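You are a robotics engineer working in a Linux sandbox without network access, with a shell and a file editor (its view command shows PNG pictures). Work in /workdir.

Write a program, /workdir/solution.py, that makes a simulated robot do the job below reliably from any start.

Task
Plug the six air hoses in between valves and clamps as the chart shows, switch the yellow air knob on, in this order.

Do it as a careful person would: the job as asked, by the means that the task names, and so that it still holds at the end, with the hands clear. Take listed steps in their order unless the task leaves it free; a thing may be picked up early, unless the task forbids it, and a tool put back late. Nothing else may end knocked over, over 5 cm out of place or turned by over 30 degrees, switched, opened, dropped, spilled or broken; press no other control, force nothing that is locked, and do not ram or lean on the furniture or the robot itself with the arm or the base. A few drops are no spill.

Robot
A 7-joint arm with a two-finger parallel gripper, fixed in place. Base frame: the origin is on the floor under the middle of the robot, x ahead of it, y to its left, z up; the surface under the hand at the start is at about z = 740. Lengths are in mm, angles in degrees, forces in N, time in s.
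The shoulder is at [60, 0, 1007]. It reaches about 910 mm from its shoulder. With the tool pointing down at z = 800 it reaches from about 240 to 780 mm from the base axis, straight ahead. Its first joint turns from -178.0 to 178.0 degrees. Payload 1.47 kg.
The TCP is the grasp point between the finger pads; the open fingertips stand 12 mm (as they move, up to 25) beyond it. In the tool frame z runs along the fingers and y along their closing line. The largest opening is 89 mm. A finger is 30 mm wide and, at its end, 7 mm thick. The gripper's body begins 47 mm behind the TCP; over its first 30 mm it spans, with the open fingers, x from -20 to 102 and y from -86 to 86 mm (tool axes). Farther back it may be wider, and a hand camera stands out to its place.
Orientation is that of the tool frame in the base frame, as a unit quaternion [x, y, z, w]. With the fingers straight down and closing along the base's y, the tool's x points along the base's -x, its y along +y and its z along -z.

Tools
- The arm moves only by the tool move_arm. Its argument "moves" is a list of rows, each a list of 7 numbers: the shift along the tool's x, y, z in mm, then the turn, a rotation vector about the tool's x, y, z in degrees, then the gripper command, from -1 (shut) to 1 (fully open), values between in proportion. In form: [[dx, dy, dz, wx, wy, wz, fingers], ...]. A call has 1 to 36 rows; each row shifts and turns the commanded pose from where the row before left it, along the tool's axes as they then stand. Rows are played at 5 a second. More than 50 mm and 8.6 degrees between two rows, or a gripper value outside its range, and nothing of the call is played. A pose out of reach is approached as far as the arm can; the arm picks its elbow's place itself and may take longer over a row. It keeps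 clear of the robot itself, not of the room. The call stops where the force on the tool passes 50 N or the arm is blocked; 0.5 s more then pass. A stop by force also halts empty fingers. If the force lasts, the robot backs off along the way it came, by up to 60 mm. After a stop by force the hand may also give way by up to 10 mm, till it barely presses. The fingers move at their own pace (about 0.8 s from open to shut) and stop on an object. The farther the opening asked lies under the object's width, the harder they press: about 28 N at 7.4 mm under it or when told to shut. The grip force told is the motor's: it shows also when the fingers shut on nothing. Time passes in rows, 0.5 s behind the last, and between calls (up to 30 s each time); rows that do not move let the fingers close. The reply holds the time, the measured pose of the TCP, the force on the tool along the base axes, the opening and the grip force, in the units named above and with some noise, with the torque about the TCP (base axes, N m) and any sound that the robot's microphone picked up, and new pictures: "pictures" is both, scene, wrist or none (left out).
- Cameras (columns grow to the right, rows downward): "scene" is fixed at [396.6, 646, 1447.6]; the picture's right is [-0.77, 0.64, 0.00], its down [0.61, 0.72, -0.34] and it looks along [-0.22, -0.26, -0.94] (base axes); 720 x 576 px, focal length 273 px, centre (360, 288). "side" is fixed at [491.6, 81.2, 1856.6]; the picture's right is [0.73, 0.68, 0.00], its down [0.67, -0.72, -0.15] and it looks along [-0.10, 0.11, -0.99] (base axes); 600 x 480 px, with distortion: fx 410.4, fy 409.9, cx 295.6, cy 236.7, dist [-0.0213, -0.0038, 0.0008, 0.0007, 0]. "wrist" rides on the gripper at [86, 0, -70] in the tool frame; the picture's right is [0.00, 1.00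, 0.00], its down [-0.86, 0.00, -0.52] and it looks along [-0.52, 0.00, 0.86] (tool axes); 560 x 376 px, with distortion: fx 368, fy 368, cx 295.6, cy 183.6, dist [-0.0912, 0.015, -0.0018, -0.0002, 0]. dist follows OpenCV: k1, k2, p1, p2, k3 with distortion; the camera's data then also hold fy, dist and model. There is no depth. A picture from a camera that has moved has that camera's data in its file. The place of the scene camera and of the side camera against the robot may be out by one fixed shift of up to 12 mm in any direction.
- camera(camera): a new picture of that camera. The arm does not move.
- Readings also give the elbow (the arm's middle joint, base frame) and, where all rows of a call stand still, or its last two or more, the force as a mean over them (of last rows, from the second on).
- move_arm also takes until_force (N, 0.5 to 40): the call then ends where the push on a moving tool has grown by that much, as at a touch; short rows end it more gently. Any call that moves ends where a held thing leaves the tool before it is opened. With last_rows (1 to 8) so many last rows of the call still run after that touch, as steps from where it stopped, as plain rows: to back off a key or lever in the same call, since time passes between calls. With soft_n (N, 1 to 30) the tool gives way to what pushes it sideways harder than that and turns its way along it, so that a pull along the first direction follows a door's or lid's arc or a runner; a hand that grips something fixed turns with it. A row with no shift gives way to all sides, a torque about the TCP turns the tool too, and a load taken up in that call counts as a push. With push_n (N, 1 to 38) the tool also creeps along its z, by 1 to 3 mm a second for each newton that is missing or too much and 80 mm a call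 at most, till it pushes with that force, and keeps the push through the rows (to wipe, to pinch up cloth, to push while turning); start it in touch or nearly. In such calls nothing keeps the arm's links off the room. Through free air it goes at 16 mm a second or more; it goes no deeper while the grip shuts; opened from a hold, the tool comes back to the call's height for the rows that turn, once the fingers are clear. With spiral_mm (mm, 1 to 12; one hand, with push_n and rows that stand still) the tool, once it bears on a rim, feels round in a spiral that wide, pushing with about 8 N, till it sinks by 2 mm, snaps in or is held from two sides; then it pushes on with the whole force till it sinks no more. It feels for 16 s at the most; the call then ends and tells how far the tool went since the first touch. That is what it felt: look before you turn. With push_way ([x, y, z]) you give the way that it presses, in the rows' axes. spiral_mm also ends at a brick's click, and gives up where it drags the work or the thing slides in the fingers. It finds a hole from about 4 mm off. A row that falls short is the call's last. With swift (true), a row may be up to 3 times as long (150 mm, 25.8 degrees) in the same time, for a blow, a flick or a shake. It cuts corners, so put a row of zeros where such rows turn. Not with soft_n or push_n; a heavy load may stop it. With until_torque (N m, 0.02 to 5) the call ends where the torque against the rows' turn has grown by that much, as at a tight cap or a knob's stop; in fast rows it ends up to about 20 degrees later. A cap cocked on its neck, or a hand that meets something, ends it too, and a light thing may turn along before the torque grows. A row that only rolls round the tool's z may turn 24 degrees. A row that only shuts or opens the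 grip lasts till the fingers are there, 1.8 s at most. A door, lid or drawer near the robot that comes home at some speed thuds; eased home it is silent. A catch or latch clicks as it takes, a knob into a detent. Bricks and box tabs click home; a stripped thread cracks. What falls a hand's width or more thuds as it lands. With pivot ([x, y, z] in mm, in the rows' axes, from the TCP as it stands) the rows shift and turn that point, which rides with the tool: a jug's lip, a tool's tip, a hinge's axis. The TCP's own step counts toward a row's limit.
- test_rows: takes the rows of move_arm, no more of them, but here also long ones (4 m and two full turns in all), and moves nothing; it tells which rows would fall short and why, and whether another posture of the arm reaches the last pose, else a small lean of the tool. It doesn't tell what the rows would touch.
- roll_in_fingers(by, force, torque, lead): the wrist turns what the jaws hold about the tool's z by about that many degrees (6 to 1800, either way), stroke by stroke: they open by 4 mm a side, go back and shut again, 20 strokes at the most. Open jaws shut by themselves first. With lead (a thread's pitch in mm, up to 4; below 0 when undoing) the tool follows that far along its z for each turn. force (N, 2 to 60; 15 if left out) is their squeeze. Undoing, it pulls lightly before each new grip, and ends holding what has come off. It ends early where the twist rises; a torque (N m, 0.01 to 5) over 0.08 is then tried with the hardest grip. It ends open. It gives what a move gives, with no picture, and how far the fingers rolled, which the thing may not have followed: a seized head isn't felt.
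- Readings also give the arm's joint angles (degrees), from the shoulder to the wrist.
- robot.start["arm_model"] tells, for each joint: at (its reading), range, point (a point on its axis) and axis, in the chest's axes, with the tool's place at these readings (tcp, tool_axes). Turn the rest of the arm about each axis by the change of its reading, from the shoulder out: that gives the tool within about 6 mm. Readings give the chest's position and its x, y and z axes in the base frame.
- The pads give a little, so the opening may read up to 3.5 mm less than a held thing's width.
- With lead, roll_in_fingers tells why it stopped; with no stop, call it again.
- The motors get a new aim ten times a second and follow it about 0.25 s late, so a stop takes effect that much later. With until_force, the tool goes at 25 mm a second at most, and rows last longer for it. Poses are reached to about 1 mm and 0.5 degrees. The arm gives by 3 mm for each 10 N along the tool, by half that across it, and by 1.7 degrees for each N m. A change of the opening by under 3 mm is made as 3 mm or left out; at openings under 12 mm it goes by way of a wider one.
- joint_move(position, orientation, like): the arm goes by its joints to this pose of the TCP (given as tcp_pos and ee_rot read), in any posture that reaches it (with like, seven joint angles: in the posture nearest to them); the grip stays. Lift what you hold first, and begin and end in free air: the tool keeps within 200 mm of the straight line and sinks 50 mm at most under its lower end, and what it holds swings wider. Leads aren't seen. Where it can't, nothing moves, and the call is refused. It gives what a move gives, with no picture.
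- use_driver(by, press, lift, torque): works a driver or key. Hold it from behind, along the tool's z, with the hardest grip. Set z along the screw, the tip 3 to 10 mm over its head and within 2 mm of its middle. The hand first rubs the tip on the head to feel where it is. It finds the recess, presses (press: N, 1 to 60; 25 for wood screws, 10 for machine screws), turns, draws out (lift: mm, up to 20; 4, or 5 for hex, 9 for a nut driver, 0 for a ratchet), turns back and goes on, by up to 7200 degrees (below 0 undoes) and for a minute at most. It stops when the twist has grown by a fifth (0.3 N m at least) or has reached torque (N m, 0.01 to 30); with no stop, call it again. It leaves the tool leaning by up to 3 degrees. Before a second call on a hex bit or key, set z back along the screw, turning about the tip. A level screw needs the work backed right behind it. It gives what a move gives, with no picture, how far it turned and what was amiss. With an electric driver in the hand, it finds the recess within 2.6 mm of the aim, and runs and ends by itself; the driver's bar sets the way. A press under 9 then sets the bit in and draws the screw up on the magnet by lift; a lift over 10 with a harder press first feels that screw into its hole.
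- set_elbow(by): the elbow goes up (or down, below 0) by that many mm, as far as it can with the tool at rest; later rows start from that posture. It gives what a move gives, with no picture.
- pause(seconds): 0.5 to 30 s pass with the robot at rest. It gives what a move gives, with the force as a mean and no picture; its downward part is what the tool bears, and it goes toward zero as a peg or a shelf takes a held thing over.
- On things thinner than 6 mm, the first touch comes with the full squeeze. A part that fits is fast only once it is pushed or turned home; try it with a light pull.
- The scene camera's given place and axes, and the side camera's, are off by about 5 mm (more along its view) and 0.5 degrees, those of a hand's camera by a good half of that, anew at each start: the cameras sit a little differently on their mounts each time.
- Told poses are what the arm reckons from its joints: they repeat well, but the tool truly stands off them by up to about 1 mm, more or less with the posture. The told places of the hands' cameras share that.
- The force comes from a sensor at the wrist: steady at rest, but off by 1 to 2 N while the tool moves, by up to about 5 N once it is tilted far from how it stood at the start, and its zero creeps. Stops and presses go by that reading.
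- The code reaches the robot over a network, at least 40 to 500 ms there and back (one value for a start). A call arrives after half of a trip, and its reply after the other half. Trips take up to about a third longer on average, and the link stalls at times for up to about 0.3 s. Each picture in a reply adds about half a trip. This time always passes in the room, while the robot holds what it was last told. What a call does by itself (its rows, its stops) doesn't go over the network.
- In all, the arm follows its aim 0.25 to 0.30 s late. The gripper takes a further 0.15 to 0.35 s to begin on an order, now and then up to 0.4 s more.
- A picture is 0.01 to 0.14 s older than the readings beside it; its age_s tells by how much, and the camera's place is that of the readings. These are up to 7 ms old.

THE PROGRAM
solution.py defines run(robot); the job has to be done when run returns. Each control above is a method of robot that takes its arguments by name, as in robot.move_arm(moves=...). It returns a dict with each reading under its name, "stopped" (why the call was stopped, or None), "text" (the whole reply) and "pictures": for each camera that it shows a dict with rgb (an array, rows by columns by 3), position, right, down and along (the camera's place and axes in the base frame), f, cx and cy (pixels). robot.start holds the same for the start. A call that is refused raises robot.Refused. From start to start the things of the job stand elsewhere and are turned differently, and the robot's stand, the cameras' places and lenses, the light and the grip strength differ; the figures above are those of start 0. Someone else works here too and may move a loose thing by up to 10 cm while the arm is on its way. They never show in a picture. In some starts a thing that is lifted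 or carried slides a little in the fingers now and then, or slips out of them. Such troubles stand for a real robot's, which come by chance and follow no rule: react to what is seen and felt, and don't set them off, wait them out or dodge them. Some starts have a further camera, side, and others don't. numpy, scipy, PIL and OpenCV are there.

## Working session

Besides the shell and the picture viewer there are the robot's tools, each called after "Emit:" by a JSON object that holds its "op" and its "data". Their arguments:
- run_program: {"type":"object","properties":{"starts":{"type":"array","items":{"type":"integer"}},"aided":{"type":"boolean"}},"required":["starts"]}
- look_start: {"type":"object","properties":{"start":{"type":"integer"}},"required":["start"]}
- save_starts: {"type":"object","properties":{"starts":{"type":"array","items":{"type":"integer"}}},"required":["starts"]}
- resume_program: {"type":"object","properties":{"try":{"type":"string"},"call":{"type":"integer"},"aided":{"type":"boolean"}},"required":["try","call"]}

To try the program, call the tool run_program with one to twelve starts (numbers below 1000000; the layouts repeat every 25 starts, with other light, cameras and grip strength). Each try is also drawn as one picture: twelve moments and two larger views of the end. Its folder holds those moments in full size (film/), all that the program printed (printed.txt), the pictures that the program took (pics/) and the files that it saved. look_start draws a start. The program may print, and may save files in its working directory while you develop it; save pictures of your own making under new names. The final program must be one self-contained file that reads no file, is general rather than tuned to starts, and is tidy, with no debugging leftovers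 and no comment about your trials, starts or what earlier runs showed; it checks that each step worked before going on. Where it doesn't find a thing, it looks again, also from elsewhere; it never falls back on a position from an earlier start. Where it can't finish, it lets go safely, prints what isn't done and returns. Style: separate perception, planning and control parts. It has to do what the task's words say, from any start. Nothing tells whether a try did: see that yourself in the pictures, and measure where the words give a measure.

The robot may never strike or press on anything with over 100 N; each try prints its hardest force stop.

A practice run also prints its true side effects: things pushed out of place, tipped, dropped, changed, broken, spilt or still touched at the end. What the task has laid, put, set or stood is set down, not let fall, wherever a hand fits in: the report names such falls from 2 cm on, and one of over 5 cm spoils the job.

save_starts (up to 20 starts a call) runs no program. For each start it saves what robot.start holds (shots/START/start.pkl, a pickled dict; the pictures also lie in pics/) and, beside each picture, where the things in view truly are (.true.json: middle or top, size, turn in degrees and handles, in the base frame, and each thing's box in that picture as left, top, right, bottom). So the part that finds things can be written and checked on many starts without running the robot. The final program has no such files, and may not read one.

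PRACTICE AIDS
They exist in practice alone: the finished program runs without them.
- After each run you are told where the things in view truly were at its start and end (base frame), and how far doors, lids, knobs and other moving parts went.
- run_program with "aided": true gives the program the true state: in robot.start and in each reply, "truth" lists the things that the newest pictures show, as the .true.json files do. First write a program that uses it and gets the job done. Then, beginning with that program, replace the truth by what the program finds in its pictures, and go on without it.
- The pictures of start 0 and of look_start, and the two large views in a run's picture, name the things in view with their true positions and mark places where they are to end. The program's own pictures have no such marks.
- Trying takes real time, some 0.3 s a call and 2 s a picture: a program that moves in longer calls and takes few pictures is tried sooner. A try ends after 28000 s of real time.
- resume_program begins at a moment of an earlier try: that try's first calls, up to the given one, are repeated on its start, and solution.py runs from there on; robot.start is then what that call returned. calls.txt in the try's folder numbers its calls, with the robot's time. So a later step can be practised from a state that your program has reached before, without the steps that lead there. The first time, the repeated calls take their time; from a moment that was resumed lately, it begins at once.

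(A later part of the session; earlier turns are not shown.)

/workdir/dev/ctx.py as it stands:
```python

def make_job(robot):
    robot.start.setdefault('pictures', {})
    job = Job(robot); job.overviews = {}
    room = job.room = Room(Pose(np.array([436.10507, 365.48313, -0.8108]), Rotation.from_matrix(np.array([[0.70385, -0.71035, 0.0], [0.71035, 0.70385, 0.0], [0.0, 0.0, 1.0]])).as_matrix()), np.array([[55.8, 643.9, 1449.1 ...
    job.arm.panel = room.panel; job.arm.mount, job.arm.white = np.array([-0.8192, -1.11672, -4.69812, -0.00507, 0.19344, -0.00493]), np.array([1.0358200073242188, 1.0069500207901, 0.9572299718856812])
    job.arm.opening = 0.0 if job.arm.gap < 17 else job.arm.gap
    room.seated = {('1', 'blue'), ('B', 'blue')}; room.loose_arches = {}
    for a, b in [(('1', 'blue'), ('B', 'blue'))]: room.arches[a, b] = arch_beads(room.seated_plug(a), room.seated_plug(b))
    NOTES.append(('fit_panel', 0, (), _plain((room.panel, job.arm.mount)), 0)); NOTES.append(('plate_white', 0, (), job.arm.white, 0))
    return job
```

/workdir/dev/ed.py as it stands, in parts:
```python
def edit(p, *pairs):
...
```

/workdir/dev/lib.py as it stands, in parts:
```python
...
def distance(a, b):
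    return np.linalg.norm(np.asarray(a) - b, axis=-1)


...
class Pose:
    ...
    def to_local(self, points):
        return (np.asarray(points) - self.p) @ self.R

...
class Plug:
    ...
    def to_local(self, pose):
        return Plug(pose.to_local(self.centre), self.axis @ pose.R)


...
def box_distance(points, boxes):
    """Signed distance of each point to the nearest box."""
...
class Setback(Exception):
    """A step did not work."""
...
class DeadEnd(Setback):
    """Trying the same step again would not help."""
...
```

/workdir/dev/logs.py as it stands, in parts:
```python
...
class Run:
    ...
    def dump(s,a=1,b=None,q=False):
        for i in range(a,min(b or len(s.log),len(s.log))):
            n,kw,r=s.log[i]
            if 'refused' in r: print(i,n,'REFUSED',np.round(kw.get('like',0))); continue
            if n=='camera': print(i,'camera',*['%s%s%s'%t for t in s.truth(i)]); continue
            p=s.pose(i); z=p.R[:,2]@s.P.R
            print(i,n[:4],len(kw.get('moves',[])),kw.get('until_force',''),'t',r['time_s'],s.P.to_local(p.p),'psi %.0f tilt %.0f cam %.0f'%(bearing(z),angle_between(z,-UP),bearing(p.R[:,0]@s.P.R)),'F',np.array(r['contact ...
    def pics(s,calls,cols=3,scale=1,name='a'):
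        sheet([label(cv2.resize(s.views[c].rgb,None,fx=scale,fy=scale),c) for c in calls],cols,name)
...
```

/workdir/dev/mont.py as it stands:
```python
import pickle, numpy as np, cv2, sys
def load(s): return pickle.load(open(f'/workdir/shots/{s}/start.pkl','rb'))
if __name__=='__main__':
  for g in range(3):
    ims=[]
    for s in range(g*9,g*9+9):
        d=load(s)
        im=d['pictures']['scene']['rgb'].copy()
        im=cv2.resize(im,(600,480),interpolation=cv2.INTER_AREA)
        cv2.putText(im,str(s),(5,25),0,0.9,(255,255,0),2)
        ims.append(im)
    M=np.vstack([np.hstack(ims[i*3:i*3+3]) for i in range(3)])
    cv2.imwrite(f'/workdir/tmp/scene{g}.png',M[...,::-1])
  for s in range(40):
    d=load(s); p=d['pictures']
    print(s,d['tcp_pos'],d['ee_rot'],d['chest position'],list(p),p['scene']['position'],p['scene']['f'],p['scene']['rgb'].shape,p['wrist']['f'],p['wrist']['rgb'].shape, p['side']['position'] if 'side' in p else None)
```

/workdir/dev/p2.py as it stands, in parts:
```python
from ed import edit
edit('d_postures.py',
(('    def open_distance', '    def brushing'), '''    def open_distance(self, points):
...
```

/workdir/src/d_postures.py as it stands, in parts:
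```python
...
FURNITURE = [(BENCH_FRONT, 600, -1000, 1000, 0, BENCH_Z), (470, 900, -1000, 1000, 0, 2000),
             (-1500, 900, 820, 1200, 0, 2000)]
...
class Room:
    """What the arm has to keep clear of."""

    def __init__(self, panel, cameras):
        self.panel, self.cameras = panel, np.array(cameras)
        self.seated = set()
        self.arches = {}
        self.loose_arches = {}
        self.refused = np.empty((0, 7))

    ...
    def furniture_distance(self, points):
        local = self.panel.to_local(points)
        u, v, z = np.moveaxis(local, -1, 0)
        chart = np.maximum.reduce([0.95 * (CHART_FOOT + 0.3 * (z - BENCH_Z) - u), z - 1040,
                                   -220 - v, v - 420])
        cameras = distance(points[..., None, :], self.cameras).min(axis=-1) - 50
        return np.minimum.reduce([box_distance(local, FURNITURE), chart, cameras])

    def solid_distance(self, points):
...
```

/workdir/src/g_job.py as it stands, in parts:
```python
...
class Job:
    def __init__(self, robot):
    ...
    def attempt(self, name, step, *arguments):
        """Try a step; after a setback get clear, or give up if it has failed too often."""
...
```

```bash
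cd /workdir; cat src/g_job.py; cat dev/tap.py; cat dev/mk.sh
```

```text
# =================================================================================================
# The job
# =================================================================================================

MOST_TRIES = 14
SURE = 0.72


class Job:
    def __init__(self, robot):
        self.arm = Arm(robot)
        self.overviews = {name: View(picture) for name, picture in robot.start["pictures"].items()}
        self.room = None
        self.last_seen, self.laid = {}, []
        self.placings = {}
        self.failures = Counter()
        self.hoses, self.air_on = {}, False

    def look_from(self, poses):
        """A picture from the easiest of some (penalty, pose), or None if none can be reached."""
        for posture in best_viewpoints(self.room, poses, self.arm.joints)[:3]:
            try:
                self.arm.travel_to(self.room, posture)
            except Refusal:
                continue
            return self.arm.look()
        return None

    def look_down_at(self, u, v, z, reach, rolls):
        room = self.room
        return self.look_from([
            (tilt + 10 * k, looking_pose(room.place(u, v, z), room.way(0, tilt), reach,
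                                         room.way(roll)))
            for k, roll in enumerate(rolls) for tilt in (0, 10, 20, 30)])

    def find_panel(self):
        """Find the panel, and learn from it how the wrist camera is set."""
        cameras = [view.eye.p for name, view in self.overviews.items() if name != "wrist"]
        guesses = sorted(map(guess_panel, self.overviews.values()), key=lambda guess: -guess[0])
        sweep = [panel_frame(*(500 * heading(angle)), angle) for angle in (0, 45, -45)]
        for guess in [frame for _, frame in guesses] + sweep:
            room = self.room = Room(guess, cameras)
            views = [self.look_down_at(20, 0, 790, 380, (-60, 60, -120, 120))]
            if views[0] is None:
                continue
            guess = guess_panel(views[0])[1]
            if len(find_rings(views[0], guess)) < 6:
                continue
            room.panel = fit_panel(views, guess)[0]
            self.arm.white = plate_white(views[0], room.panel)
            for side in (1, -1):
                views.append(self.look_from([
                    (abs(angle - 90) / 3, looking_pose(room.place(10, 0, 790), room.way(
                        -side * angle, 25), 250, room.way(-side * angle)))
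                    for angle in (45, 60, 75, 90)]))
            room.panel, self.arm.mount = fit_panel([view for view in views if view], room.panel)
            self.arm.panel = room.panel
            return
        raise Setback("the panel was not found")

    def find_chart(self):
        room = self.room
        for v, reach in ((130, 430), (40, 480), (220, 480), (130, 370)):
            view = self.look_from([
                (0, looking_pose(room.place(250, v, 880), room.way(0, tilt), reach, sense * UP))
                for sense in (1, -1) for tilt in (45, 55)])
            if view and (chart := read_chart(view, room.panel)):
                return chart
        raise Setback("the chart could not be read")

    def half_of(self, colour):
        """On which side of the panel (1 or -1 along v) the hoses of a colour belong."""
        def tint(side):
            area = level_grid(self.room.panel, np.arange(-200.0, 150, 3),
                              side * np.arange(210.0, 480, 3), LYING_Z)
            return sum(view.sample(view.maps[colour], area).sum()
                       for view in self.overviews.values())

        return max((1, -1), key=tint)

    def loose_hoses(self, colour):
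        """How many hoses of a colour are in no port."""
        started = [*self.room.loose_arches, *(ports[0] for ports in self.room.arches)]
        return len(VALVES) - sum(tint == colour for _, tint in started)

    def survey_bench(self, colour):
        """Look for the hoses of a colour beside the panel; returns them and all plugs seen.

        The looks go to where hoses were last, to plugs whose hose is not yet traced, and further.
        """
        room, half = self.room, self.half_of(colour)
        usual = [room.place(u, half * v, LYING_Z) for u, v in (
            (0, 340), (-40, 445), (-130, 355), (130, 355), (0, 255), (0, 535), (0, -340))]
        hoses, plugs, views, seen = [], [], [], []
        while len(hoses) < min(self.loose_hoses(colour), len(VALVES) if len(seen) < 4 else 1):
            odd = [plug.at(-70) for plug in plugs if not any(plug in hose.plugs for hose in hoses)]
            spots = [spot for spot in odd + self.last_seen.get(colour, []) + usual
                     if all(distance(spot, other) > 55 for other in seen)]
            if not spots:
                break
            seen.append(spots[0])
            u, v, _ = room.panel.to_local(spots[0])
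            outward = 1 if v > 0 else -1
            if view := self.look_down_at(u, v - 65 * outward, LYING_Z, 460,
                                         -outward * np.array([90, 70, 110])):
                views.append(view)
                hoses, plugs = find_hoses(views, colour, room.panel)
        return hoses, plugs

    def remember(self, colour, lines):
        """Aim the next looks for a colour's hoses at these lines: at all, then at each."""
        self.last_seen[colour] = [(points.min(axis=0) + points.max(axis=0)) / 2
                                  for points in ([np.vstack(lines), *lines] if lines else [])]

    def look_round(self, place, views, reach=410):
        """Add to some pictures of a place one from another side."""
        view = self.look_from(side_views(self.room, place, views, reach))
        if not (view or views):
            raise Setback("the camera cannot get a view of the panel")
        return views + [view] if view else views

    def survey_panel(self):
        views = []
        for _ in range(3):
            views = self.look_round(self.room.place(20, 0, 800), views, 440)
        return views

    def find_strays(self, colour, hoses):
        """The loose plugs of a colour on and near the panel that belong to none of these hoses."""
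        room, known = self.room, bench_beads([], [plug for hose in hoses for plug in hose.plugs])
        plugs = find_loose_plugs(self.survey_panel(), colour, room.panel, room.seated,
                                 (BENCH_FRONT, 270, -215, 215, 700, 1000))
        return [plug for sureness, plug in plugs
                if sureness > SURE and distance(known[:, :3], plug.centre).min(initial=99) > 12]

    def grasp(self, colour, take):
        """Take hold of a hose and lift it; returns its first plug in the tool's frame."""
        arm, room, plug, pose = self.arm, self.room, take.hose.plugs[0], take.pose
        arm.travel_to(room, take.posture)
        arm.go(take.lead_in(room)[-1], opening=take.opening)
        if take.from_bench and take.width == PLUG_WIDTH:
            seen, fit = fit_plug([arm.look()], colour, plug, room.panel, (0.02, 0.02, 5, 0.01, 1))
            if fit < 0.55 or distance(seen.centre, plug.centre) > 8:
                raise Setback("the hose is not where it was seen")
            swing = turn(UP, bearing(seen.axis) - bearing(plug.axis))
            pose = pose.turned(swing, plug.centre).shifted((seen.centre - plug.centre) * [1, 1, 0])
            plug = seen
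        if take.from_bench:
            plug = Plug(plug.centre + arm.settle_on_bench(pose) * UP, plug.axis)
        else:
            arm.reach_round(pose)
        arm.shut_on(take.width)
        held = plug.to_local(arm.pose)
        if take.port:
            arm.pull_out(plug.centre)
            room.unseat(take.port)
        if take.from_bench:
            arm.go(pose.raised(60), take.top, step=22)
        else:
            arm.creep(pose.raised(80), take.top)
        return held

    def set_down(self, way, opening):
        """Lower the held hose through some poses, and let go of it near the last one."""
        arm = self.arm
        arm.go(*way[:-1], step=22)
        arm.feel(way[-1].raised(-4), 3, step=3.5)
        arm.set_fingers(opening)
        arm.go(self.room.above(arm.pose.raised(90)))

    def fetch(self, colour, options, hoses, plugs):
        """Lay a hose where it can be picked, by the best of some ways to take it; tell if one did."""
        plan = plan_fetch(self.room, options, bench_beads(hoses, plugs), self.half_of(colour),
                          self.arm.joints)
        if plan:
            take, way, posture = plan
            self.remember(colour, [hose.line for hose in hoses])
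            held = self.grasp(colour, take)
            self.arm.travel_to(self.room, posture, held)
            self.set_down(way, take.width + 14)
            laid = held.to_world(way[-1])
            self.laid.append(laid.centre)
            self.remember(colour, [laid_line(laid, take.hose.side)]
                          + [hose.line for hose in hoses if hose is not take.hose])
        return plan is not None

    def repeat_cost(self, hose):
        """What speaks against moving a hose once more, above all by the same plug."""
        laid = np.reshape(self.laid, (-1, 3))
        return sum(50 * np.sum(distance(laid, plug.centre) < 25)
                   for plug in hose.plugs + hose.plugs[:1])

    def choose_take(self, colour, placings):
        """A way to pick a hose for plugging, once one has been moved to allow it where need be."""
        room = self.room
        for moved in range(6):
            hoses, plugs = self.survey_bench(colour)
            if len(hoses) < self.loose_hoses(colour):
                strays = self.find_strays(colour, hoses) or ([] if hoses or moved > 1 else plugs)
                options = [option for plug in strays[:4] for option in stray_options(room, plug)]
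                if self.fetch(colour, options, hoses, plugs):
                    continue
            beads = bench_beads(hoses, plugs)
            ends = rated_ends(hoses, placings)
            suited = [(cost + 80 * (not end.untwisted), end) for cost, end in ends
                      if end.side in placings]
            suited = [(cost, end) for cost, end in suited if cost < 15 + 25 * moved]
            if not hoses:
                suited = [(0.0, stub_hose(plug, side)) for plug in plugs for side in placings]
            if take := plan_pick(room, suited, beads, self.arm.joints):
                self.remember(colour, [hose.line for hose in hoses
                                       if take.hose.plugs[0] not in hose.plugs])
                return take
            options = [(cost * end.untwisted + extra + tangle_cost(end) + self.repeat_cost(end),
                        take, stiff) for cost, end in ends
                       for extra, take, stiff in pinch_options(room, end, beads)]
            if not self.fetch(colour, options, hoses, plugs):
                raise Setback(f"no {colour} hose can be taken" if hoses else f"no {colour} hose was found")
        raise Setback(f"no {colour} hose came to lie so that it can be picked")

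    def seat_plug(self, colour, port, grip, seat):
        """Put the plug that is held over its port into it."""
        arm, room = self.arm, self.room
        seen, fit = fit_held_plug(arm.look(), colour, grip, room.panel)
        if fit < 0.5:
            raise Setback("the plug does not lie well in the fingers")
        home = room.seated_plug(port)
        seat = holding_pose(seen, home, leaning(seat))
        seat = arm.enter_port(seat, home.centre)
        snapped = arm.push_home(seat, home.centre)
        deep = arm.pose.p[2] - seat.p[2] < 2
        arm.ease()
        if deep and not snapped:
            arm.set_fingers(OPENING)
            seat = holding_pose(FIRM_GRIP, home, leaning(seat))
            arm.reach_round(seat.raised(5))
            arm.shut_on(PLUG_WIDTH)
            snapped = arm.push_home(seat, home.centre)
            arm.ease()
        if not (snapped or deep and arm.holds_fast()):
            raise Setback("the plug did not go home")

    def withdraw(self):
        """Let go and get into open air, by another way if the hand catches on a hose."""
        arm = self.arm
        arm.set_fingers(max(arm.opening, OPENING))
        if self.room.air_around(arm.joints) > 0:
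            return
        start = arm.pose
        for way in plan_exits(self.room, start, arm.opening)[:5]:
            try:
                return arm.creep(*way)
            except Setback:
                passed = [pose for pose in way[:-1] if pose.p[2] < arm.pose.p[2] - 5]
                arm.play(passed[::-1] or way[:1], step=15)
        arm.play([self.room.above(arm.pose.raised(30))], step=15)

    def place(self, colour, take, placing):
        """Take a hose and put its first plug in; if that fails, lay it back on the bench."""
        arm, room = self.arm, self.room
        grip = pinched(self.grasp(colour, take))
        way, first = placing.way_in(room), placing.ports[0]
        try:
            found = best_posture(room, way + [placing.seat] + room.way_out(placing.seat), arm.joints)
            arm.travel_to(room, found[1] if found else placing.posture, grip)
            arm.go(way[1], step=22)
            arm.wait(2)
            arm.go(*way[2:], step=12)
            self.seat_plug(colour, first, grip, placing.seat)
        except Setback:
            if arm.holding and take.from_bench:
                arm.creep(arm.pose.raised(20), *(pose for pose in way[::-1]
                                                 if pose.p[2] > arm.pose.p[2] + 20))
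                arm.travel_to(room, plan_lift(room, take, arm.joints)[1], grip)
                self.set_down([take.pose.raised(30), take.pose], OPENING)
            raise
        room.seat_first(first, placing.landing)
        self.withdraw()

    def plug_in_first(self, colour, ports):
        state = (ports, frozenset(self.room.seated))
        if state not in self.placings:
            self.placings[state] = plan_placings(self.room, ports, BENCH_GRIP, USUAL_HANGS,
                                                 self.arm.joints)
        if not self.placings[state]:
            raise Setback("the ports cannot be reached")
        take = self.choose_take(colour, self.placings[state])
        self.place(colour, take, self.placings[state][take.hose.side])

    def replug(self, colour, ports, first):
        """Put a hose's first plug in anew, so that the other comes to stand elsewhere."""
        plan = plan_replugging(self.room, ports, first, self.arm.joints)
        if plan is None:
            raise Setback("the hose cannot be taken out again")
        self.place(colour, *plan)

    def find_loose_end(self, colour, first):
        """The free plug of the hose that is plugged into a port, and the pictures taken of it.

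        The hose is too stiff to let that plug lie flat, as those on the bench do.
        """
        room, (u, v, _) = self.room, PORTS[first]
        likely = room.loose_arches[first][-1, :3] - PLUG_TIP * UP
        views, found = self.look_round(likely, self.look_round(likely, [])), {}
        for reach in (190, 250, 320):
            views = self.look_round(likely, views, 410 + max(reach - 210, 0))
            zone = (u - reach, u + reach, v - reach, v + reach, 700, 1000)
            for sureness, plug in find_loose_plugs(views, colour, room.panel, room.seated, zone,
                                                   on_bench=False):
                found[plug] = sureness - distance(plug.centre, likely) / 800
            if max(found.values(), default=0) > SURE - 0.06:
                break
        if not found:
            hidden = arch_beads(room.seated_plug(first), hiding_place(room, first))
            room.loose_arches[first] = np.vstack([room.loose_arches[first], hidden[OWN_LEG:]])
            raise DeadEnd("the loose plug was not found")
        return max(found, key=found.get), views

    def plug_in_second(self, colour, first, port, limit):
        arm, room = self.arm, self.room
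        plug, views = self.find_loose_end(colour, first)
        room.seat_first(first, plug)
        plan = plan_transfer(room, plug, first, second_seatings(room, first, port), arm.joints, limit)
        if plan is None:
            raise DeadEnd("the loose plug stands where it cannot be taken")
        arm.travel_to(room, plan.posture)
        arm.go(backed_off(plan.take), opening=OPENING, step=25)
        plug, fit = fit_plug(views + [arm.look()], colour, plug, room.panel)
        if fit < 0.55:
            raise Setback("the loose plug is not where it was seen")
        take, carry = holding_pose(plan.grip, plug, plan.take.R[:, 2]), plan.path()[1:-1]
        arm.reach_round(take)
        arm.shut_on(PLUG_WIDTH)
        grip = pinched(plug.to_local(arm.pose))
        try:
            arm.creep(*carry, plan.seat.raised(50))
            self.seat_plug(colour, port, grip, plan.seat)
        except Setback:
            if arm.holding:
                reached = np.argmin([distance(pose.p, arm.pose.p) for pose in carry])
                arm.play([arm.pose.raised(25), *carry[reached::-1]], step=15, spin=6)
                arm.feel(take.raised(-4), 3, step=3.5)
            raise
        room.seat_second(first, port)
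        self.withdraw()

    def recover(self):
        """Set down what the hand may still hold, and get clear."""
        arm = self.arm
        if arm.holding:
            arm.feel(arm.pose.raised(BENCH_Z - arm.pose.p[2]), 3, step=5)
        self.withdraw()

    def attempt(self, name, step, *arguments):
        """Try a step; after a setback get clear, or give up if it has failed too often."""
        try:
            return step(*arguments)
        except Setback as setback:
            print(f"Setback at {name}: {setback}")
            self.failures[name] += 1
            self.recover()
            if self.failures[name] >= MOST_TRIES:
                raise
            return setback

    def connect(self, name, ports):
        """Plug in a hose from wherever it is, and start it anew if its second plug will not go in."""
        room, colour = self.room, ports[0][1]
        if not room.seated.intersection(ports):
            self.attempt(name, self.plug_in_first, colour, ports)
            return
        first, second = sorted(ports, key=room.seated.__contains__, reverse=True)
        for _ in range(3):
            setback = self.attempt(name, self.plug_in_second, colour, first, second,
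                                   320 + 50 * self.failures[name])
            if setback is None or second in room.seated:
                return
            if isinstance(setback, DeadEnd):
                break
        self.attempt(name, self.replug, colour, ports, first)

    def check_plugs(self):
        """Look whether all plugs are still in, and forget those that are not."""
        room, views = self.room, self.survey_panel()
        gone = [port for port in sorted(room.seated)
                if any(shows_no_plug(view, room.seated_plug(port)) for view in views)]
        for port in gone:
            room.unseat(port)
        if gone:
            raise Setback(f"no plug shows in {gone}")

    def read_knob(self):
        for u, v in ((0, 0), (-30, -30), (30, -30)):
            view = self.look_down_at(KNOB[0] + u, KNOB[1] + v, KNOB[2], 300, (90, 45, 135, 180))
            angle = knob_angle(view, self.room.panel) if view else None
            if angle is not None:
                return angle
        raise Setback("the knob was not seen")

    def switch_on(self):
        arm, room = self.arm, self.room
        for _ in range(3):
            angle = self.read_knob()
            if angle > 80:
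                return
            plan = plan_knob(room, angle if angle > 8 else 0.0, arm.joints)
            if plan is None:
                raise Setback("the knob cannot be reached")
            poses, posture = plan
            arm.travel_to(room, posture)
            arm.go(poses[0].raised(40), opening=OPENING, step=30)
            arm.reach_round(poses[0])
            arm.shut_on(KNOB_WIDTH)
            arm.play(poses[1:], spin=3, until_torque=0.8)
            arm.set_fingers(OPENING)
            arm.creep(arm.pose.raised(40), room.above(arm.pose.raised(40)))
        raise Setback("the knob did not turn")

    def open_hoses(self):
        """The hoses that are not in yet, one that has been begun first."""
        seated = self.room.seated if self.room else set()
        return sorted((name for name, ports in self.hoses.items() if not seated.issuperset(ports)),
                      key=lambda name: seated.isdisjoint(self.hoses[name]))

    def do(self):
        self.find_panel()
        self.hoses = plan_order(self.find_chart())
        while not self.air_on:
            while names := self.open_hoses():
                self.connect(names[0], self.hoses[names[0]])
                if self.arm.heard("pop") or not self.open_hoses():
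                    self.attempt("the check", self.check_plugs)
            self.air_on = self.attempt("the air knob", self.switch_on) is None


def run(robot):
    job = Job(robot)
    try:
        job.do()
        print("Done: six hoses are plugged in and the air is on.")
    except Setback as setback:
        undone = job.open_hoses() if job.hoses else ["all six hoses"]
        print(f"Gave up, as {setback}. Not done: {', '.join(undone + ['the air knob'])}.")

# ---- dev only ----
import pickle, time, traceback
NOTES = []
class Tap:
    def __init__(s, robot):
        s._r = robot; s.start = robot.start; s.Refused = robot.Refused; s.log = [('start', {}, robot.start)]; s.t0 = time.time()
    def __getattr__(s, name):
        f = getattr(s._r, name)
        def call(**kw):
            try: r = f(**kw)
            except s.Refused as e:
                s.log.append((name, kw, {'refused': str(e)})); print('REFUSED', name, str(e)[:100]); raise
            s.log.append((name, kw, r)); return r
        return call
def _plain(x, d=0):
    if isinstance(x, View): return ('view', getattr(x, 'call', None))
    if isinstance(x, Room): return ('room', _plain(x.panel), set(x.seated), dict(x.arches), dict(x.loose_arches), x.cameras)
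    if hasattr(x, '__dataclass_fields__'): return (type(x).__name__, {k: _plain(getattr(x, k)) for k in x.__dataclass_fields__})
    if isinstance(x, (list, tuple)): return type(x)(_plain(v) for v in x)
    if isinstance(x, dict): return {k: _plain(v) for k, v in x.items()}
    if isinstance(x, set): return set(x)
    if isinstance(x, (Job, Arm)): return None
    return x
_depth = [0]
def _spy(f, name, deep=True):
    def g(*a, **k):
        n = len(TAP.log); args = _plain(a); t = time.process_time(); _depth[0] += deep
        try: r = f(*a, **k)
        except Setback as e:
            NOTES.append((name, n, args, ('Setback', str(e)), len(TAP.log))); raise
        finally: _depth[0] -= deep
        if not _depth[0]: NOTES.append((name, n, args, _plain(r), len(TAP.log)))
        return r
    return g
for _n in 'fit_panel plate_white read_chart find_hoses fit_plug fit_held_plug find_loose_plugs knob_angle plan_pick plan_fetch plan_placings plan_transfer plan_knob plan_replugging'.split() + globals().get('SPIED', []):
    if _n in globals(): globals()[_n] = _spy(globals()[_n], _n)
for _c in (Job, Arm):
    for _n in 'grasp enter_port set_down seat_plug plug_in_first plug_in_second switch_on push_home holds_fast recover shut_on replug place check_plugs withdraw'.split():
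        if hasattr(_c, _n): setattr(_c, _n, _spy(getattr(_c, _n), _n, False))
_look = Arm.look
def _l(self):
    v = _look(self); v.call = len(TAP.log) - 1; return v
Arm.look = _l
_run = run
def run(robot):
    global TAP
    TAP = t = Tap(robot)
    try: _run(t)
    except Exception: print(traceback.format_exc()[-900:])
    finally:
        last = [r for _, _, r in t.log if 'time_s' in r][-1]
        print('real %.0f cpu %.0f robot %.0f calls %d' % (time.time() - t.t0, time.process_time(), last['time_s'], len(t.log)))
        pickle.dump((t.log, NOTES), open('log.pkl', 'wb'))
#!/bin/bash
# mk.sh extra...  -> solution.py from the parts in src plus extras from dev
cd /workdir/dev; cat ../src/[a-g]_*.py > lib.py; cat lib.py "$@" > /workdir/solution.py; python3 -m py_compile /workdir/solution.py
```

```bash
cd /workdir/dev; grep -n "cameras\|Room(" *.py | grep -v "^lib.py" | cut -c1-200; cat logs.py | head -90; cat t6.py
```

```text
ctx.py:5:    room = job.room = Room(Pose(np.array([436.10507, 365.48313, -0.8108]), Rotation.from_matrix(np.array([[0.70385, -0.71035, 0.0], [0.71035, 0.70385, 0.0], [0.0, 0.0, 1.0]])).as_matrix()), n
logs.py:29:        r=Room(thaw(x[1]),x[5]); r.seated,r.arches=x[2:4]; r.loose_arches=x[4] if isinstance(x[4],dict) else {}; return r
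resume.py:15:    room = job.room = Room(Pose({L(r.P.p)}, Rotation.from_matrix({L(r.P.R)}).as_matrix()), {L(room.cameras)})
survey.py:14:    panel = guesses[0][1]; room = Room(panel, cams)
t29.py:9:    room=Room(PP,[v.eye.p for k,v in vs.items() if k!='wrist']); q=np.array(st['joint angles'])
t36.py:4:r=Run(sys.argv[1]); n=r.of('plan_placings')[int(sys.argv[2])]; room,ports,grip,hangs,near=n[2]; print(ports,r.P.to_local(SHOULDER),r.P.to_local(room.cameras),np.round(near))
t5.py:5:    room=Room(panel,[[0,0,3000.]])
t6.py:9:    room=Room(P,[v.eye.p for k,v in vs.items() if k!='wrist']); q=np.array(st['joint angles'])
t9.py:10:    room=Room(P,[v.eye.p for k,v in vs.items() if k!='wrist']); q=np.array(st['joint angles'])
tap.py:18:    if isinstance(x, Room): return ('room', _plain(x.panel), set(x.seated), dict(x.arches), dict(x.loose_arches), x.cameras)
from lib import *
import pickle, glob
def read(run):
    return pickle.load(open(f'/workdir/runs/{run}/log.pkl','rb'))
def views_of(log, mount=np.zeros(6), white=np.ones(3), P=None):
    out=[]; last=None
    for i,(name,kw,r) in enumerate(log):
        if 'tcp_pos' in r: last=r
        if i and 'wrist' in r.get('pictures',{}):
            v=View(r['pictures']['wrist'],Pose(np.array(last['tcp_pos']),Rotation.from_quat(last['ee_rot']).as_matrix()),last['finger_gap']); v.correct(mount,white,P); v.call=i; out.append(v)
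    return out
def surveys():
    for d in sorted(glob.glob('/workdir/runs/00[89]_*')):
        run=d.split('/')[-1]; log,notes=read(run); p,R,mount,white=notes[0]
        vs=views_of(log,mount,white); 
        yield run.split('start')[1], Pose(p,R), vs, ({'blue':vs[3:5],'red':vs[6:8]} if len(vs)==8 else {'blue':vs[3:4],'red':vs[5:6]})
def sheet(ims,cols,name='a'):
    h=max(i.shape[0] for i in ims); w=max(i.shape[1] for i in ims); M=np.zeros((h*-(-len(ims)//cols),w*cols,3),np.uint8)
    for k,i in enumerate(ims): M[k//cols*h:k//cols*h+i.shape[0],k%cols*w:k%cols*w+i.shape[1]]=np.clip(i,0,255)
    cv2.imwrite(f'/workdir/tmp/{name}.png',M[...,::-1])
def label(im,t):
    im=np.ascontiguousarray(np.clip(im,0,255).astype(np.uint8)); cv2.putText(im,str(t),(3,16),0,0.55,(255,255,0),2); return im
np.set_printoptions(suppress=True, precision=1, linewidth=200)
def thaw(x):
    if isinstance(x,tuple) and len(x)==2 and isinstance(x[0],str) and isinstance(x[1],dict) and x[0] in globals(): 
        try: return globals()[x[0]](**{k:thaw(v) for k,v in x[1].items()})
        except TypeError: return {k:thaw(v) for k,v in x[1].items()}
    if isinstance(x,tuple) and len(x)==6 and isinstance(x[0],str) and x[0]=='room':
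        r=Room(thaw(x[1]),x[5]); r.seated,r.arches=x[2:4]; r.loose_arches=x[4] if isinstance(x[4],dict) else {}; return r
    if isinstance(x,(list,tuple)): return type(x)(thaw(v) for v in x)
    if isinstance(x,dict): return {k:thaw(v) for k,v in x.items()}
    return x
class Run:
    def __init__(s,run):
        s.name=run; s.log,notes=read(run); s.notes=[(n,a,thaw(args),thaw(r),b) for n,a,args,r,b in notes]
        fp=[n for n in s.notes if n[0]=='fit_panel']; s.P,s.mount=fp[-1][3]; s.white=[n for n in s.notes if n[0]=='plate_white'][-1][3]
        s.views={v.call:v for v in views_of(s.log,s.mount,s.white,s.P)}
    def pose(s,i):
        while 'tcp_pos' not in s.log[i][2]: i-=1
        r=s.log[i][2]; return Pose(np.array(r['tcp_pos']),Rotation.from_quat(r['ee_rot']).as_matrix())
    def of(s,name): return [n for n in s.notes if n[0]==name]
    def truth(s,i,zmin=752): return [(t['name'][0],s.P.to_local(np.array(t['centre'])).round(),t['tilt']) for t in s.log[i][2].get('truth',[]) if 'plug' in t['name'] and t['centre'][2]>zmin]
    def dump(s,a=1,b=None,q=False):
        for i in range(a,min(b or len(s.log),len(s.log))):
            n,kw,r=s.log[i]
            if 'refused' in r: print(i,n,'REFUSED',np.round(kw.get('like',0))); continue
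            if n=='camera': print(i,'camera',*['%s%s%s'%t for t in s.truth(i)]); continue
            p=s.pose(i); z=p.R[:,2]@s.P.R
            print(i,n[:4],len(kw.get('moves',[])),kw.get('until_force',''),'t',r['time_s'],s.P.to_local(p.p),'psi %.0f tilt %.0f cam %.0f'%(bearing(z),angle_between(z,-UP),bearing(p.R[:,0]@s.P.R)),'F',np.array(r['contact_force'])@s.P.R,'gap',r['finger_gap'],r.get('heard',''),(r['stopped'] or '')[:60],np.round(r['joint angles']).astype(int) if q else '')
    def pics(s,calls,cols=3,scale=1,name='a'):
        sheet([label(cv2.resize(s.views[c].rgb,None,fx=scale,fy=scale),c) for c in calls],cols,name)
def story(r,a=0,b=10**6):
    """events and changes of the plugs over the panel"""
    ev={}
    for n in r.notes:
        if n[0] in ('plug_in_first','plug_in_second','unplug','replug','grasp','seat_plug','set_down','recover','switch_on','check_plugs'):
            ev.setdefault(n[1],[]).insert(0,n[0]+(' '+''.join(n[2][2]) if n[0]=='seat_plug' else ''))
            if isinstance(n[3],tuple) and n[3] and isinstance(n[3][0],str) and n[3][0]=='Setback' and n[0] in('plug_in_first','plug_in_second','switch_on'): ev.setdefault(n[4],[]).insert(0,'!!'+n[3][1][:40])
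    last={}
    for i,(n,kw,x) in enumerate(r.log):
        if not a<=i<b: continue
        out=list(ev.get(i,[]))
        for c,p,t in r.truth(i):
            if abs(p[1])>200: continue
            key=next((k for k,v in last.items() if v[0]==c and distance(v[1],p)<1.8 and abs(v[2]-t)<5),None)
            if key is None: out.append('%s(%d,%d,%d)%d'%(c,*p,t)); last={k:v for k,v in last.items() if not(v[0]==c and distance(v[1],p)<8)}; last[i,len(out)]=(c,p,t)
        if x.get('heard'): out.append(str(x['heard']))
        if out: print(i,' '.join(out),end=' | ')
    print()
def arches(r,a=0,b=10**6):
    """changes of the hoses over the panel: centroid, top"""
    last=[]
    for i,(n,kw,x) in enumerate(r.log):
        if not a<=i<b: continue
        out=[]
        for t in x.get('truth',[]):
            if 'air hose' in t['name']:
                c=r.P.to_local(np.array(t['centre'])); k=np.append(c,t['top_z'])
                if abs(c[1])<200 and 760<c[2]<960 and not any(n==t['name'] and distance(k,o)<7 for n,o in last):
                    last=[(n,o) for n,o in last if not(n==t['name'] and distance(k,o)<25)]+[(t['name'],k)]; out.append('%s(%d,%d,%d)^%d'%(t['name'][0],*k))
        if out: print(i,*out,end=' | ')
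    print()
import sys,time
from lib import *
from mont import load
ORDER=[('1','B','blue'),('2','A','blue'),('1','B','red'),('2','A','red'),('3','C','blue'),('3','C','red')]
def psi(room,p): return wrapped(bearing(p.R[:,2]@room.panel.R))
for s in map(int,sys.argv[1:]):
    st=load(s); vs={k:View(p) for k,p in st['pictures'].items()}
    P=max((guess_panel(v) for v in vs.values()),key=lambda g:g[0])[1]
    room=Room(P,[v.eye.p for k,v in vs.items() if k!='wrist']); q=np.array(st['joint angles'])
    print('== start',s,'robot at',P.to_local(SHOULDER).round())
    for valve,clamp,colour in ORDER:
            ports=((valve,colour),(clamp,colour)); t=time.time()
            best=plan_placings(room,ports,BENCH_GRIP,USUAL_HANGS,q); print(valve,clamp,colour[0],'%2.0fs'%(time.time()-t),end='')
            for side,pl in best.items():
                print(' | %2d %s cost %3.0f psi %4.0f land %s'%(side,pl.ports[0][0],pl.cost,psi(room,pl.seat),P.to_local(pl.landing.centre)[:2].round()),end=' ')
            print()
            room.seated.update(ports); room.arches[ports]=arch_beads(*map(room.seated_plug,ports))
```

```bash
cd /workdir/dev; cat > e40.py <<'EOF'
from ed import edit
edit('d_postures.py',
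 ("""    def __init__(self, panel, cameras):
        self.panel, self.cameras = panel, np.array(cameras)
""","""    def __init__(self, panel):
        self.panel = panel
"""),
 ("""        cameras = distance(points[..., None, :], self.cameras).min(axis=-1) - 50
        return np.minimum.reduce([box_distance(local, FURNITURE), chart, cameras])
""","""        return np.minimum(box_distance(local, FURNITURE), chart)
"""))
edit('g_job.py',
 ("""        cameras = [view.eye.p for name, view in self.overviews.items() if name != "wrist"]
""",""),
 ("Room(guess, cameras)","Room(guess)"),
 ("""            raise Setback("the ports cannot be reached")""","""            raise DeadEnd("the ports cannot be reached")"""),
 ("""            self.attempt(name, self.plug_in_first, colour, ports)
            return
""","""            setback = self.attempt(name, self.plug_in_first, colour, ports)
            if isinstance(setback, DeadEnd):
                raise setback
            return
"""))
EOF
python3 e40.py; sed -i "s/dict(x.loose_arches), x.cameras)/dict(x.loose_arches), None)/" tap.py; sed -i "s/r=Room(thaw(x\[1\]),x\[5\])/r=Room(thaw(x[1]))/" logs.py; sed -i "s/, {L(room.cameras)})/)/" resume.py; sed -i "s/Room(P,\[v.eye.p for k,v in vs.items() if k!='wrist'\])/Room(P)/" t6.py t9.py; ./mk.sh tap.py; python3 t6.py 1; python3 -c "
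from logs import *
r=Run('033_start20'); r.dump(160,185)"
```

```text
== start 1 robot at [-475.   11. 1007.]
1 B b  3s |  1 1 cost  86 psi  165 land [-37. 121.]  | -1 1 cost 102 psi   30 land [-46. 120.] 
2 A b  7s |  1 A cost 111 psi -120 land [-36. 130.]  | -1 A cost 142 psi  -15 land [ 74. 173.] 
1 B r  4s |  1 1 cost 185 psi  -90 land [-139.   24.]  | -1 1 cost 135 psi   30 land [-84. 120.] 
2 A r  3s | -1 2 cost 157 psi   90 land [-139.   24.] 
3 C b  4s |  1 C cost 110 psi  -15 land [  38. -185.]  | -1 3 cost 233 psi  135 land [-98. -80.] 
3 C r  6s |  1 3 cost 444 psi  -30 land [ -89. -113.]  | -1 3 cost 217 psi   90 land [-139.  -24.] 
160 join 0  t 356.6 [   0.1 -237.6 1103.7] psi -90 tilt 31 cam -90 F [-0.9  0.2  0.6] gap 27.9   
161 camera b[ 33. 112. 797.]0 b[-32.   0. 799.]1 b[-32.  48. 800.]1 b[ 33.   0. 797.]0
162 join 0  t 361.2 [ -15.2 -281.1  861.2] psi 175 tilt 0 cam -100 F [-0.2 -0.1 -0.3] gap 27.9   
163 move 1  t 362.6 [ -15.4 -281.8  830.9] psi 0 tilt 0 cam -100 F [ 0.2 -0.2  0.1] gap 24.9   
164 camera b[ 33. 112. 797.]0 b[-32.   0. 799.]1 b[-32.  48. 800.]1 b[ 33.   0. 797.]0
165 move 2  t 364.0 [ -14.5 -280.4  781.3] psi -48 tilt 0 cam -97 F [ 0.1 -0.   0.7] gap 24.9   
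166 move 10 3 t 366.2 [ -16.2 -280.5  771.1] psi 132 tilt 0 cam -97 F [-0.5  0.2  0.6] gap 24.9  stopped in row 7: the force on the tool changed by as much a 
167 move 1  t 367.6 [ -15.3 -280.   771.6] psi 177 tilt 0 cam -97 F [-0.3 -0.2  1.3] gap 27.9   
168 move 5 6 t 371.2 [ -16.  -280.3  841.3] psi 177 tilt 0 cam -97 F [0.  0.  0.2] gap 27.9   
169 join 0  t 372.9 [ -30.6 -275.3 1103.6] psi -90 tilt 31 cam -90 F [-0.9  0.2  0.7] gap 27.9   
170 camera b[ 33. 112. 797.]0 b[-32.   0. 799.]1 b[-32.  48. 800.]1 b[ 33.   0. 797.]0
171 join 0  t 377.5 [ -14.9 -280.2  860.7] psi 175 tilt 0 cam -100 F [-0.2  0.  -0.5] gap 27.9   
172 move 1  t 378.9 [ -16.  -280.8  831.4] psi 175 tilt 0 cam -100 F [-0.1  0.1 -0.3] gap 24.9   
173 camera b[ 33. 112. 797.]0 b[-32.   0. 799.]1 b[-32.  48. 800.]1 b[ 33.   0. 797.]0
174 move 2  t 380.3 [ -15.8 -280.4  781.3] psi -48 tilt 0 cam -96 F [0.1 0.1 0.4] gap 24.9   
175 move 10 3 t 382.3 [ -15.4 -280.3  771.2] psi -22 tilt 0 cam -96 F [-0.3  0.1  0.7] gap 24.9  stopped in row 7: the force on the tool changed by as much a 
176 move 1  t 383.7 [ -15.4 -280.3  771.4] psi -48 tilt 0 cam -96 F [-0.2 -0.2  0.5] gap 27.9   
177 move 4 6 t 387.3 [ -15.3 -279.7  841.3] psi -48 tilt 0 cam -96 F [ 0.   0.3 -0.1] gap 27.9   
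178 join 0  t 389.2 [ -30.7 -277.4 1103.6] psi -90 tilt 31 cam -90 F [-1.   0.4  0.5] gap 27.9   
179 camera b[ 33. 112. 797.]0 b[-32.   0. 799.]1 b[-32.  48. 800.]1 b[ 33.   0. 797.]0
180 join 0  t 394.1 [ -14.9 -281.2  861.1] psi 133 tilt 0 cam -95 F [ 0.1 -0.1 -0.4] gap 27.9   
181 move 1  t 395.4 [ -15.3 -282.   831.2] psi -3 tilt 0 cam -95 F [0.1 0.2 0.1] gap 24.9   
182 camera b[ 33. 112. 797.]0 b[-32.   0. 799.]1 b[-32.  48. 800.]1 b[ 33.   0. 797.]0
183 move 2  t 396.9 [ -16.3 -281.3  780.3] psi 132 tilt 0 cam -96 F [ 0.2 -0.1  0.3] gap 24.9   
184 move 10 3 t 399.7 [ -14.9 -279.7  765.5] psi 132 tilt 0 cam -97 F [-0.1  0.3  0.6] gap 24.9  stopped in row 10: the force on the tool changed by as much  
```

```bash
cd /workdir/dev; python3 -c "
from logs import *
r=Run('033_start20'); r.pics([161,164,173,182],2,1)
for t in r.log[164][2]['truth']: print(t['name'], r.P.to_local(np.array(t['centre'])).round(), t.get('tilt'), t.get('top_z'))
print()
for t in r.log[182][2]['truth']: print(t['name'], r.P.to_local(np.array(t['centre'])).round(), t.get('tilt'), t.get('top_z'))
"
```

```text
blue air hose [ -1.  50. 907.] None 981.0
blue hose plug [ 33. 112. 797.] 0 None
blue hose plug [-32.   0. 799.] 1 None
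blue air hose [  4.  22. 910.] None 988.0
blue hose plug [-32.  48. 800.] 1 None
blue hose plug [ 33.   0. 797.] 0 None
blue air hose [150. 399. 746.] None 751.0
blue hose plug [ 92. 303. 748.] 91 None
blue hose plug [128. 294. 750.] 98 None
red air hose [-151. -366.  744.] None 748.0
red hose plug [-133. -251.  748.] 90 None
red hose plug [ -85. -271.  748.] 90 None
red air hose [  -5. -390.  744.] None 748.0
red hose plug [ -15. -273.  748.] 91 None
red hose plug [  16. -282.  748.] 90 None
red air hose [ 115. -408.  746.] None 751.0

blue air hose [ -1.  50. 907.] None 981.0
blue hose plug [ 33. 112. 797.] 0 None
blue hose plug [-32.   0. 799.] 1 None
blue air hose [  4.  22. 910.] None 988.0
blue hose plug [-32.  48. 800.] 1 None
blue hose plug [ 33.   0. 797.] 0 None
blue air hose [150. 399. 746.] None 751.0
blue hose plug [ 92. 303. 748.] 91 None
blue hose plug [128. 294. 750.] 98 None
red air hose [-151. -366.  744.] None 748.0
red hose plug [-133. -251.  748.] 90 None
red hose plug [ -85. -271.  748.] 90 None
red air hose [  -6. -389.  744.] None 748.0
red hose plug [ -15. -273.  748.] 91 None
red hose plug [  18. -281.  748.] 90 None
red air hose [ 115. -408.  746.] None 751.0
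```

View /workdir/tmp/a.png

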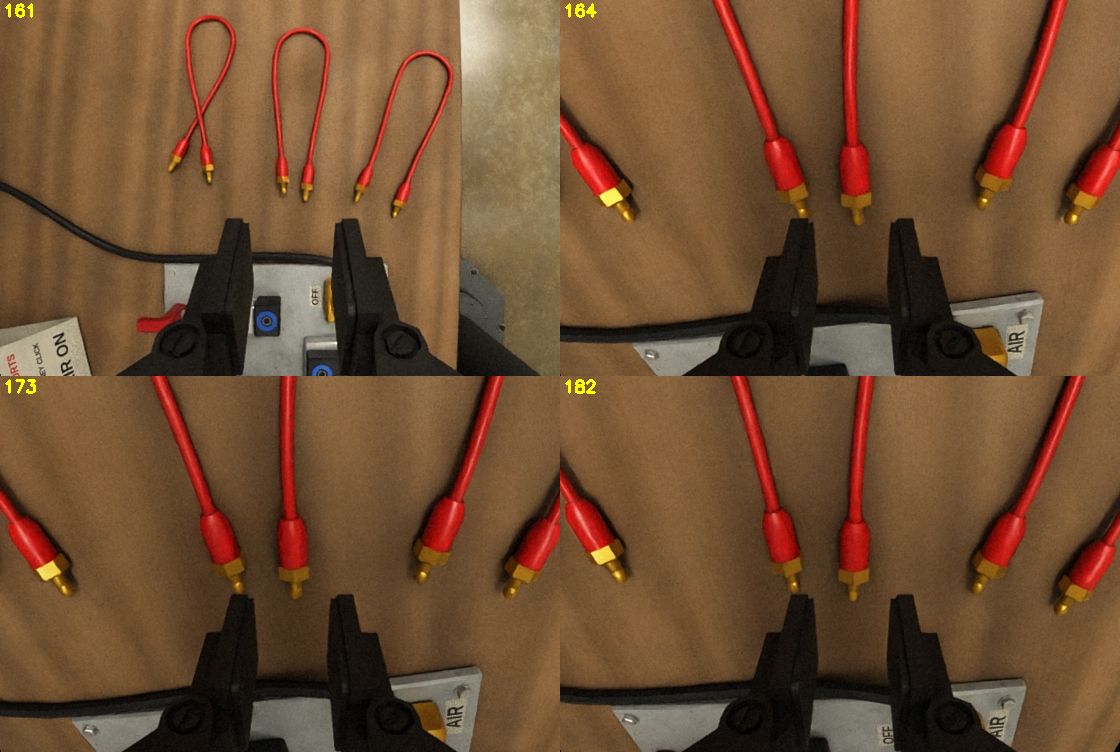

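```bash
cd /workdir/dev; python3 -c "
from logs import *
r=Run('033_start23'); r.dump(164,178,q=True); print(r.log[172][2]['text'][:900]); del r
r=Run('033_start20'); r.dump(112,124,q=True); print(r.log[119][2]['text'][:900])
"; cat resume.py; grep -l test_rows *.py ../runs/*/calls.txt | head
```

```text
164 camera b[ 74. 176. 764.]5 b[ 33. 112. 798.]0 b[-32.  48. 801.]1 b[ 33.  -0. 798.]1
165 join 0  t 352.1 [ 127.3  166.8 1086.4] psi 62 tilt 19 cam 32 F [-0.6 -0.4  0.3] gap 27.9   [ 80  22 -41  77  32  78 -41]
166 join 0  t 354.4 [  74.5  235.9 1024.6] psi -91 tilt 39 cam 91 F [-0.1 -0.2 -0.2] gap 27.9   [ 76  38   2  59 -34 104 -60]
167 move 8  t 356.7 [ 74.7 236.4 844.8] psi -91 tilt 39 cam 90 F [-0.  -0.1  0.1] gap 27.9   [ 73  44   4  77 -35  84 -47]
168 camera b[ 74. 176. 764.]5 b[ 33. 112. 798.]0 b[-32.  48. 801.]1 b[ 33.  -0. 798.]1
169 move 3  t 358.4 [ 73.7 212.  813. ] psi -91 tilt 39 cam 90 F [-0.1 -0.8  0.4] gap 27.9   [ 71  45   3  82 -36  79 -45]
170 move 8 4 t 360.7 [ 73.5 192.6 789.4] psi -91 tilt 40 cam 89 F [-0.1 -0.3 -0.3] gap 27.9   [ 70  45   2  85 -38  75 -43]
171 move 1  t 362.2 [ 73.5 192.9 789.5] psi -91 tilt 40 cam 89 F [-0.  -0.4  0.1] gap 14.3   [ 70  45   2  85 -38  75 -43]
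172 move 30 6 t 379.3 [-71.9  21.4 877.4] psi 31 tilt 36 cam -149 F [ 0.3 -0.4  0.1] gap 14.3   [ 107  -99  -84  154  -92   65 -175]
173 move 31  t 380.6 [-71.5  20.7 898.4] psi 32 tilt 36 cam -149 F [-0.1 -0.3 -0.2] gap 14.3   [ 110 -106  -79  153  -90   73 -175]
174 move 36 3 t 383.9 [-49.7  47.5 881.9] psi 11 tilt 36 cam -168 F [-1.5 -0.2  1.4] gap 14.3  stopped in row 13: the force on the tool changed by as much  [ 117  -92  -82  155 -106   66 -141]
175 move 29 3 t 385.2 [-49.4  47.4 877.5] psi 11 tilt 36 cam -169 F [-2.4  0.1  0.2] gap 14.3  stopped in row 3: the force on the tool changed by as much a [ 117  -92  -82  155 -106   66 -140]
176 move 1  t 386.7 [-49.1  46.4 877.7] psi 11 tilt 36 cam -168 F [-0.1 -0.1 -0.2] gap 28.6   [ 117  -92  -82  155 -106   66 -140]
177 move 9 6 t 394.3 [ -90.4   39.5 1034.4] psi 11 tilt 36 cam -169 F [-0.1 -0.3 -0.1] gap 27.9   [ 116  -88  -50  150  -74   77 -145]
time_s: 379.3
tcp_pos: [370.5, 258.7, 876.9]
ee_rot: [-0.586, 0.749, 0.191, 0.242]
contact_force: [0.5, -0.1, 0.1]
moment: [-0.06, 0.04, 0.07]
finger_gap: 14.3
grasp_force: 27.8
joint angles: [107.2, -99.2, -83.9, 153.7, -91.6, 65.1, -175.1]
elbow: [196.0, -262.1, 964.9]
out of reach, approached as far as the arm can: row 27 (row 27: joint 7 at its end (1 is at the shoulder); short by 8.0 mm and 3.0 degrees)
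joints allow a turn about the tool's z of: [350.0, 0.0]
chest position: [0.1, 0.0, 1006.9]
chest axes: [[1.0, 0.0, 0.0], [0.0, 1.0, 0.0], [0.0, 0.0, 1.0]]
112 join 0  t 243.8 [ 115.8    1.6 1041.3] psi 118 tilt 14 cam -34 F [ 0.4 -0.3  0.1] gap 27.9   [-55  36  49  65 -15  99  24]
113 join 0  t 245.3 [ 79.9 -50.2 982.4] psi 120 tilt 23 cam -60 F [ 0.6 -0.2 -0.2] gap 27.9   [-48  36  25  66  -1 100  35]
114 camera b[ 33. 112. 797.]0 b[-22. 145. 773.]5 b[-32.  48. 800.]0 b[ 33.   0. 797.]0
115 join 0  t 249.2 [-153.8   53.5 1055. ] psi -179 tilt 7 cam -136 F [ 0.2 -0.2  0.4] gap 27.9   [-88 -47  41 129  23  94  78]
116 join 0  t 250.4 [-198.2   83.6 1025.2] psi 20 tilt 11 cam -160 F [-0.4  0.5 -0.3] gap 27.9   [-85 -65  27 148  35  94  90]
117 camera b[ 33. 112. 797.]0 b[-22. 145. 773.]5 b[-32.  48. 800.]0 b[ 33.   0. 797.]0
118 join 0  t 255.2 [ -81.9  116.7 1050.4] psi 26 tilt 43 cam -146 F [-1.3  1.9 -1.4] gap 27.9   [-84 -60  29 151  68  91  76]
119 move 9  t 257.4 [-80.9 116.6 889.6] psi 26 tilt 43 cam -146 F [-1.1  1.9 -1.4] gap 27.9   [-84 -50  50 167  89  73  56]
120 move 1  t 258.3 [-80.9 116.6 889.9] psi 25 tilt 43 cam -146 F [-1.2  1.6 -1.1] gap 27.9   [-84 -50  50 167  89  73  56]
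121 move 9 6 t 265.0 [-124.2   96.8 1020.4] psi 25 tilt 43 cam -146 F [-0.9  1.6 -1.1] gap 27.9   [-87 -60  24 157  63  93  68]
122 join 0  t 266.6 [-235.6   68.3  983.9] psi 19 tilt 23 cam -160 F [-0.6  0.8 -0.8] gap 27.9   [-92 -69  18 160  39  93  74]
123 camera b[ 33. 112. 797.]0 b[-22. 145. 773.]5 b[-32.  48. 800.]0 b[ 33.   0. 797.]0
time_s: 257.4
tcp_pos: [386.3, -83.6, 889.1]
ee_rot: [-0.255, 0.893, 0.063, 0.365]
contact_force: [-1.1, 1.9, -1.4]
moment: [-0.16, -0.27, -0.23]
finger_gap: 27.9
grasp_force: 0.1
joint angles: [-84.3, -50.3, 50.4, 167.1, 89.0, 73.3, 56.3]
elbow: [80.1, 207.0, 1219.9]
out of reach, approached as far as the arm can: row 8 (row 8: the arm would meet the robot's body; short by 18.0 mm and 0.0 degrees)
joints allow a turn about the tool's z of: [90.0, -230.0]
chest position: [-0.0, -0.0, 1007.1]
chest axes: [[1.0, 0.0, 0.0], [0.0, 1.0, 0.0], [0.0, 0.0, 1.0]]
# resume.py run call  -> ctx.py with make_job(robot) holding the state of that moment
import sys
from logs import *
r=Run(sys.argv[1]); call=int(sys.argv[2])
rooms=[(n[1],a) for n in r.notes for a in n[2] if isinstance(a,Room)]
before=[x for x in rooms if x[0]<=call+1]; room=max(before or rooms[:1],key=lambda x:x[0])[1]
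seated=set(room.seated)
for n in r.of('seat_plug'):
    if n[4]<=call+1 and n[3] is None: seated.add(n[2][2])
L=lambda x: 'None' if x is None else 'np.array(%s)'%np.round(x,5).tolist()
open('ctx.py','w').write(f'''
def make_job(robot):
    robot.start.setdefault('pictures', {{}})
    job = Job(robot); job.overviews = {{}}
    room = job.room = Room(Pose({L(r.P.p)}, Rotation.from_matrix({L(r.P.R)}).as_matrix()))
    job.arm.panel = room.panel; job.arm.mount, job.arm.white = {L(r.mount)}, {L(r.white)}
    job.arm.opening = 0.0 if job.arm.gap < 17 else job.arm.gap
    room.seated = {seated!r}; room.loose_arches = {{{', '.join('%r: %s'%(k,L(v)) for k,v in room.loose_arches.items())}}}
    for a, b in {list(room.arches)!r}: room.arches[a, b] = arch_beads(room.seated_plug(a), room.seated_plug(b))
    NOTES.append(('fit_panel', 0, (), _plain((room.panel, job.arm.mount)), 0)); NOTES.append(('plate_white', 0, (), job.arm.white, 0))
    return job
''')
print('seated',seated)
```

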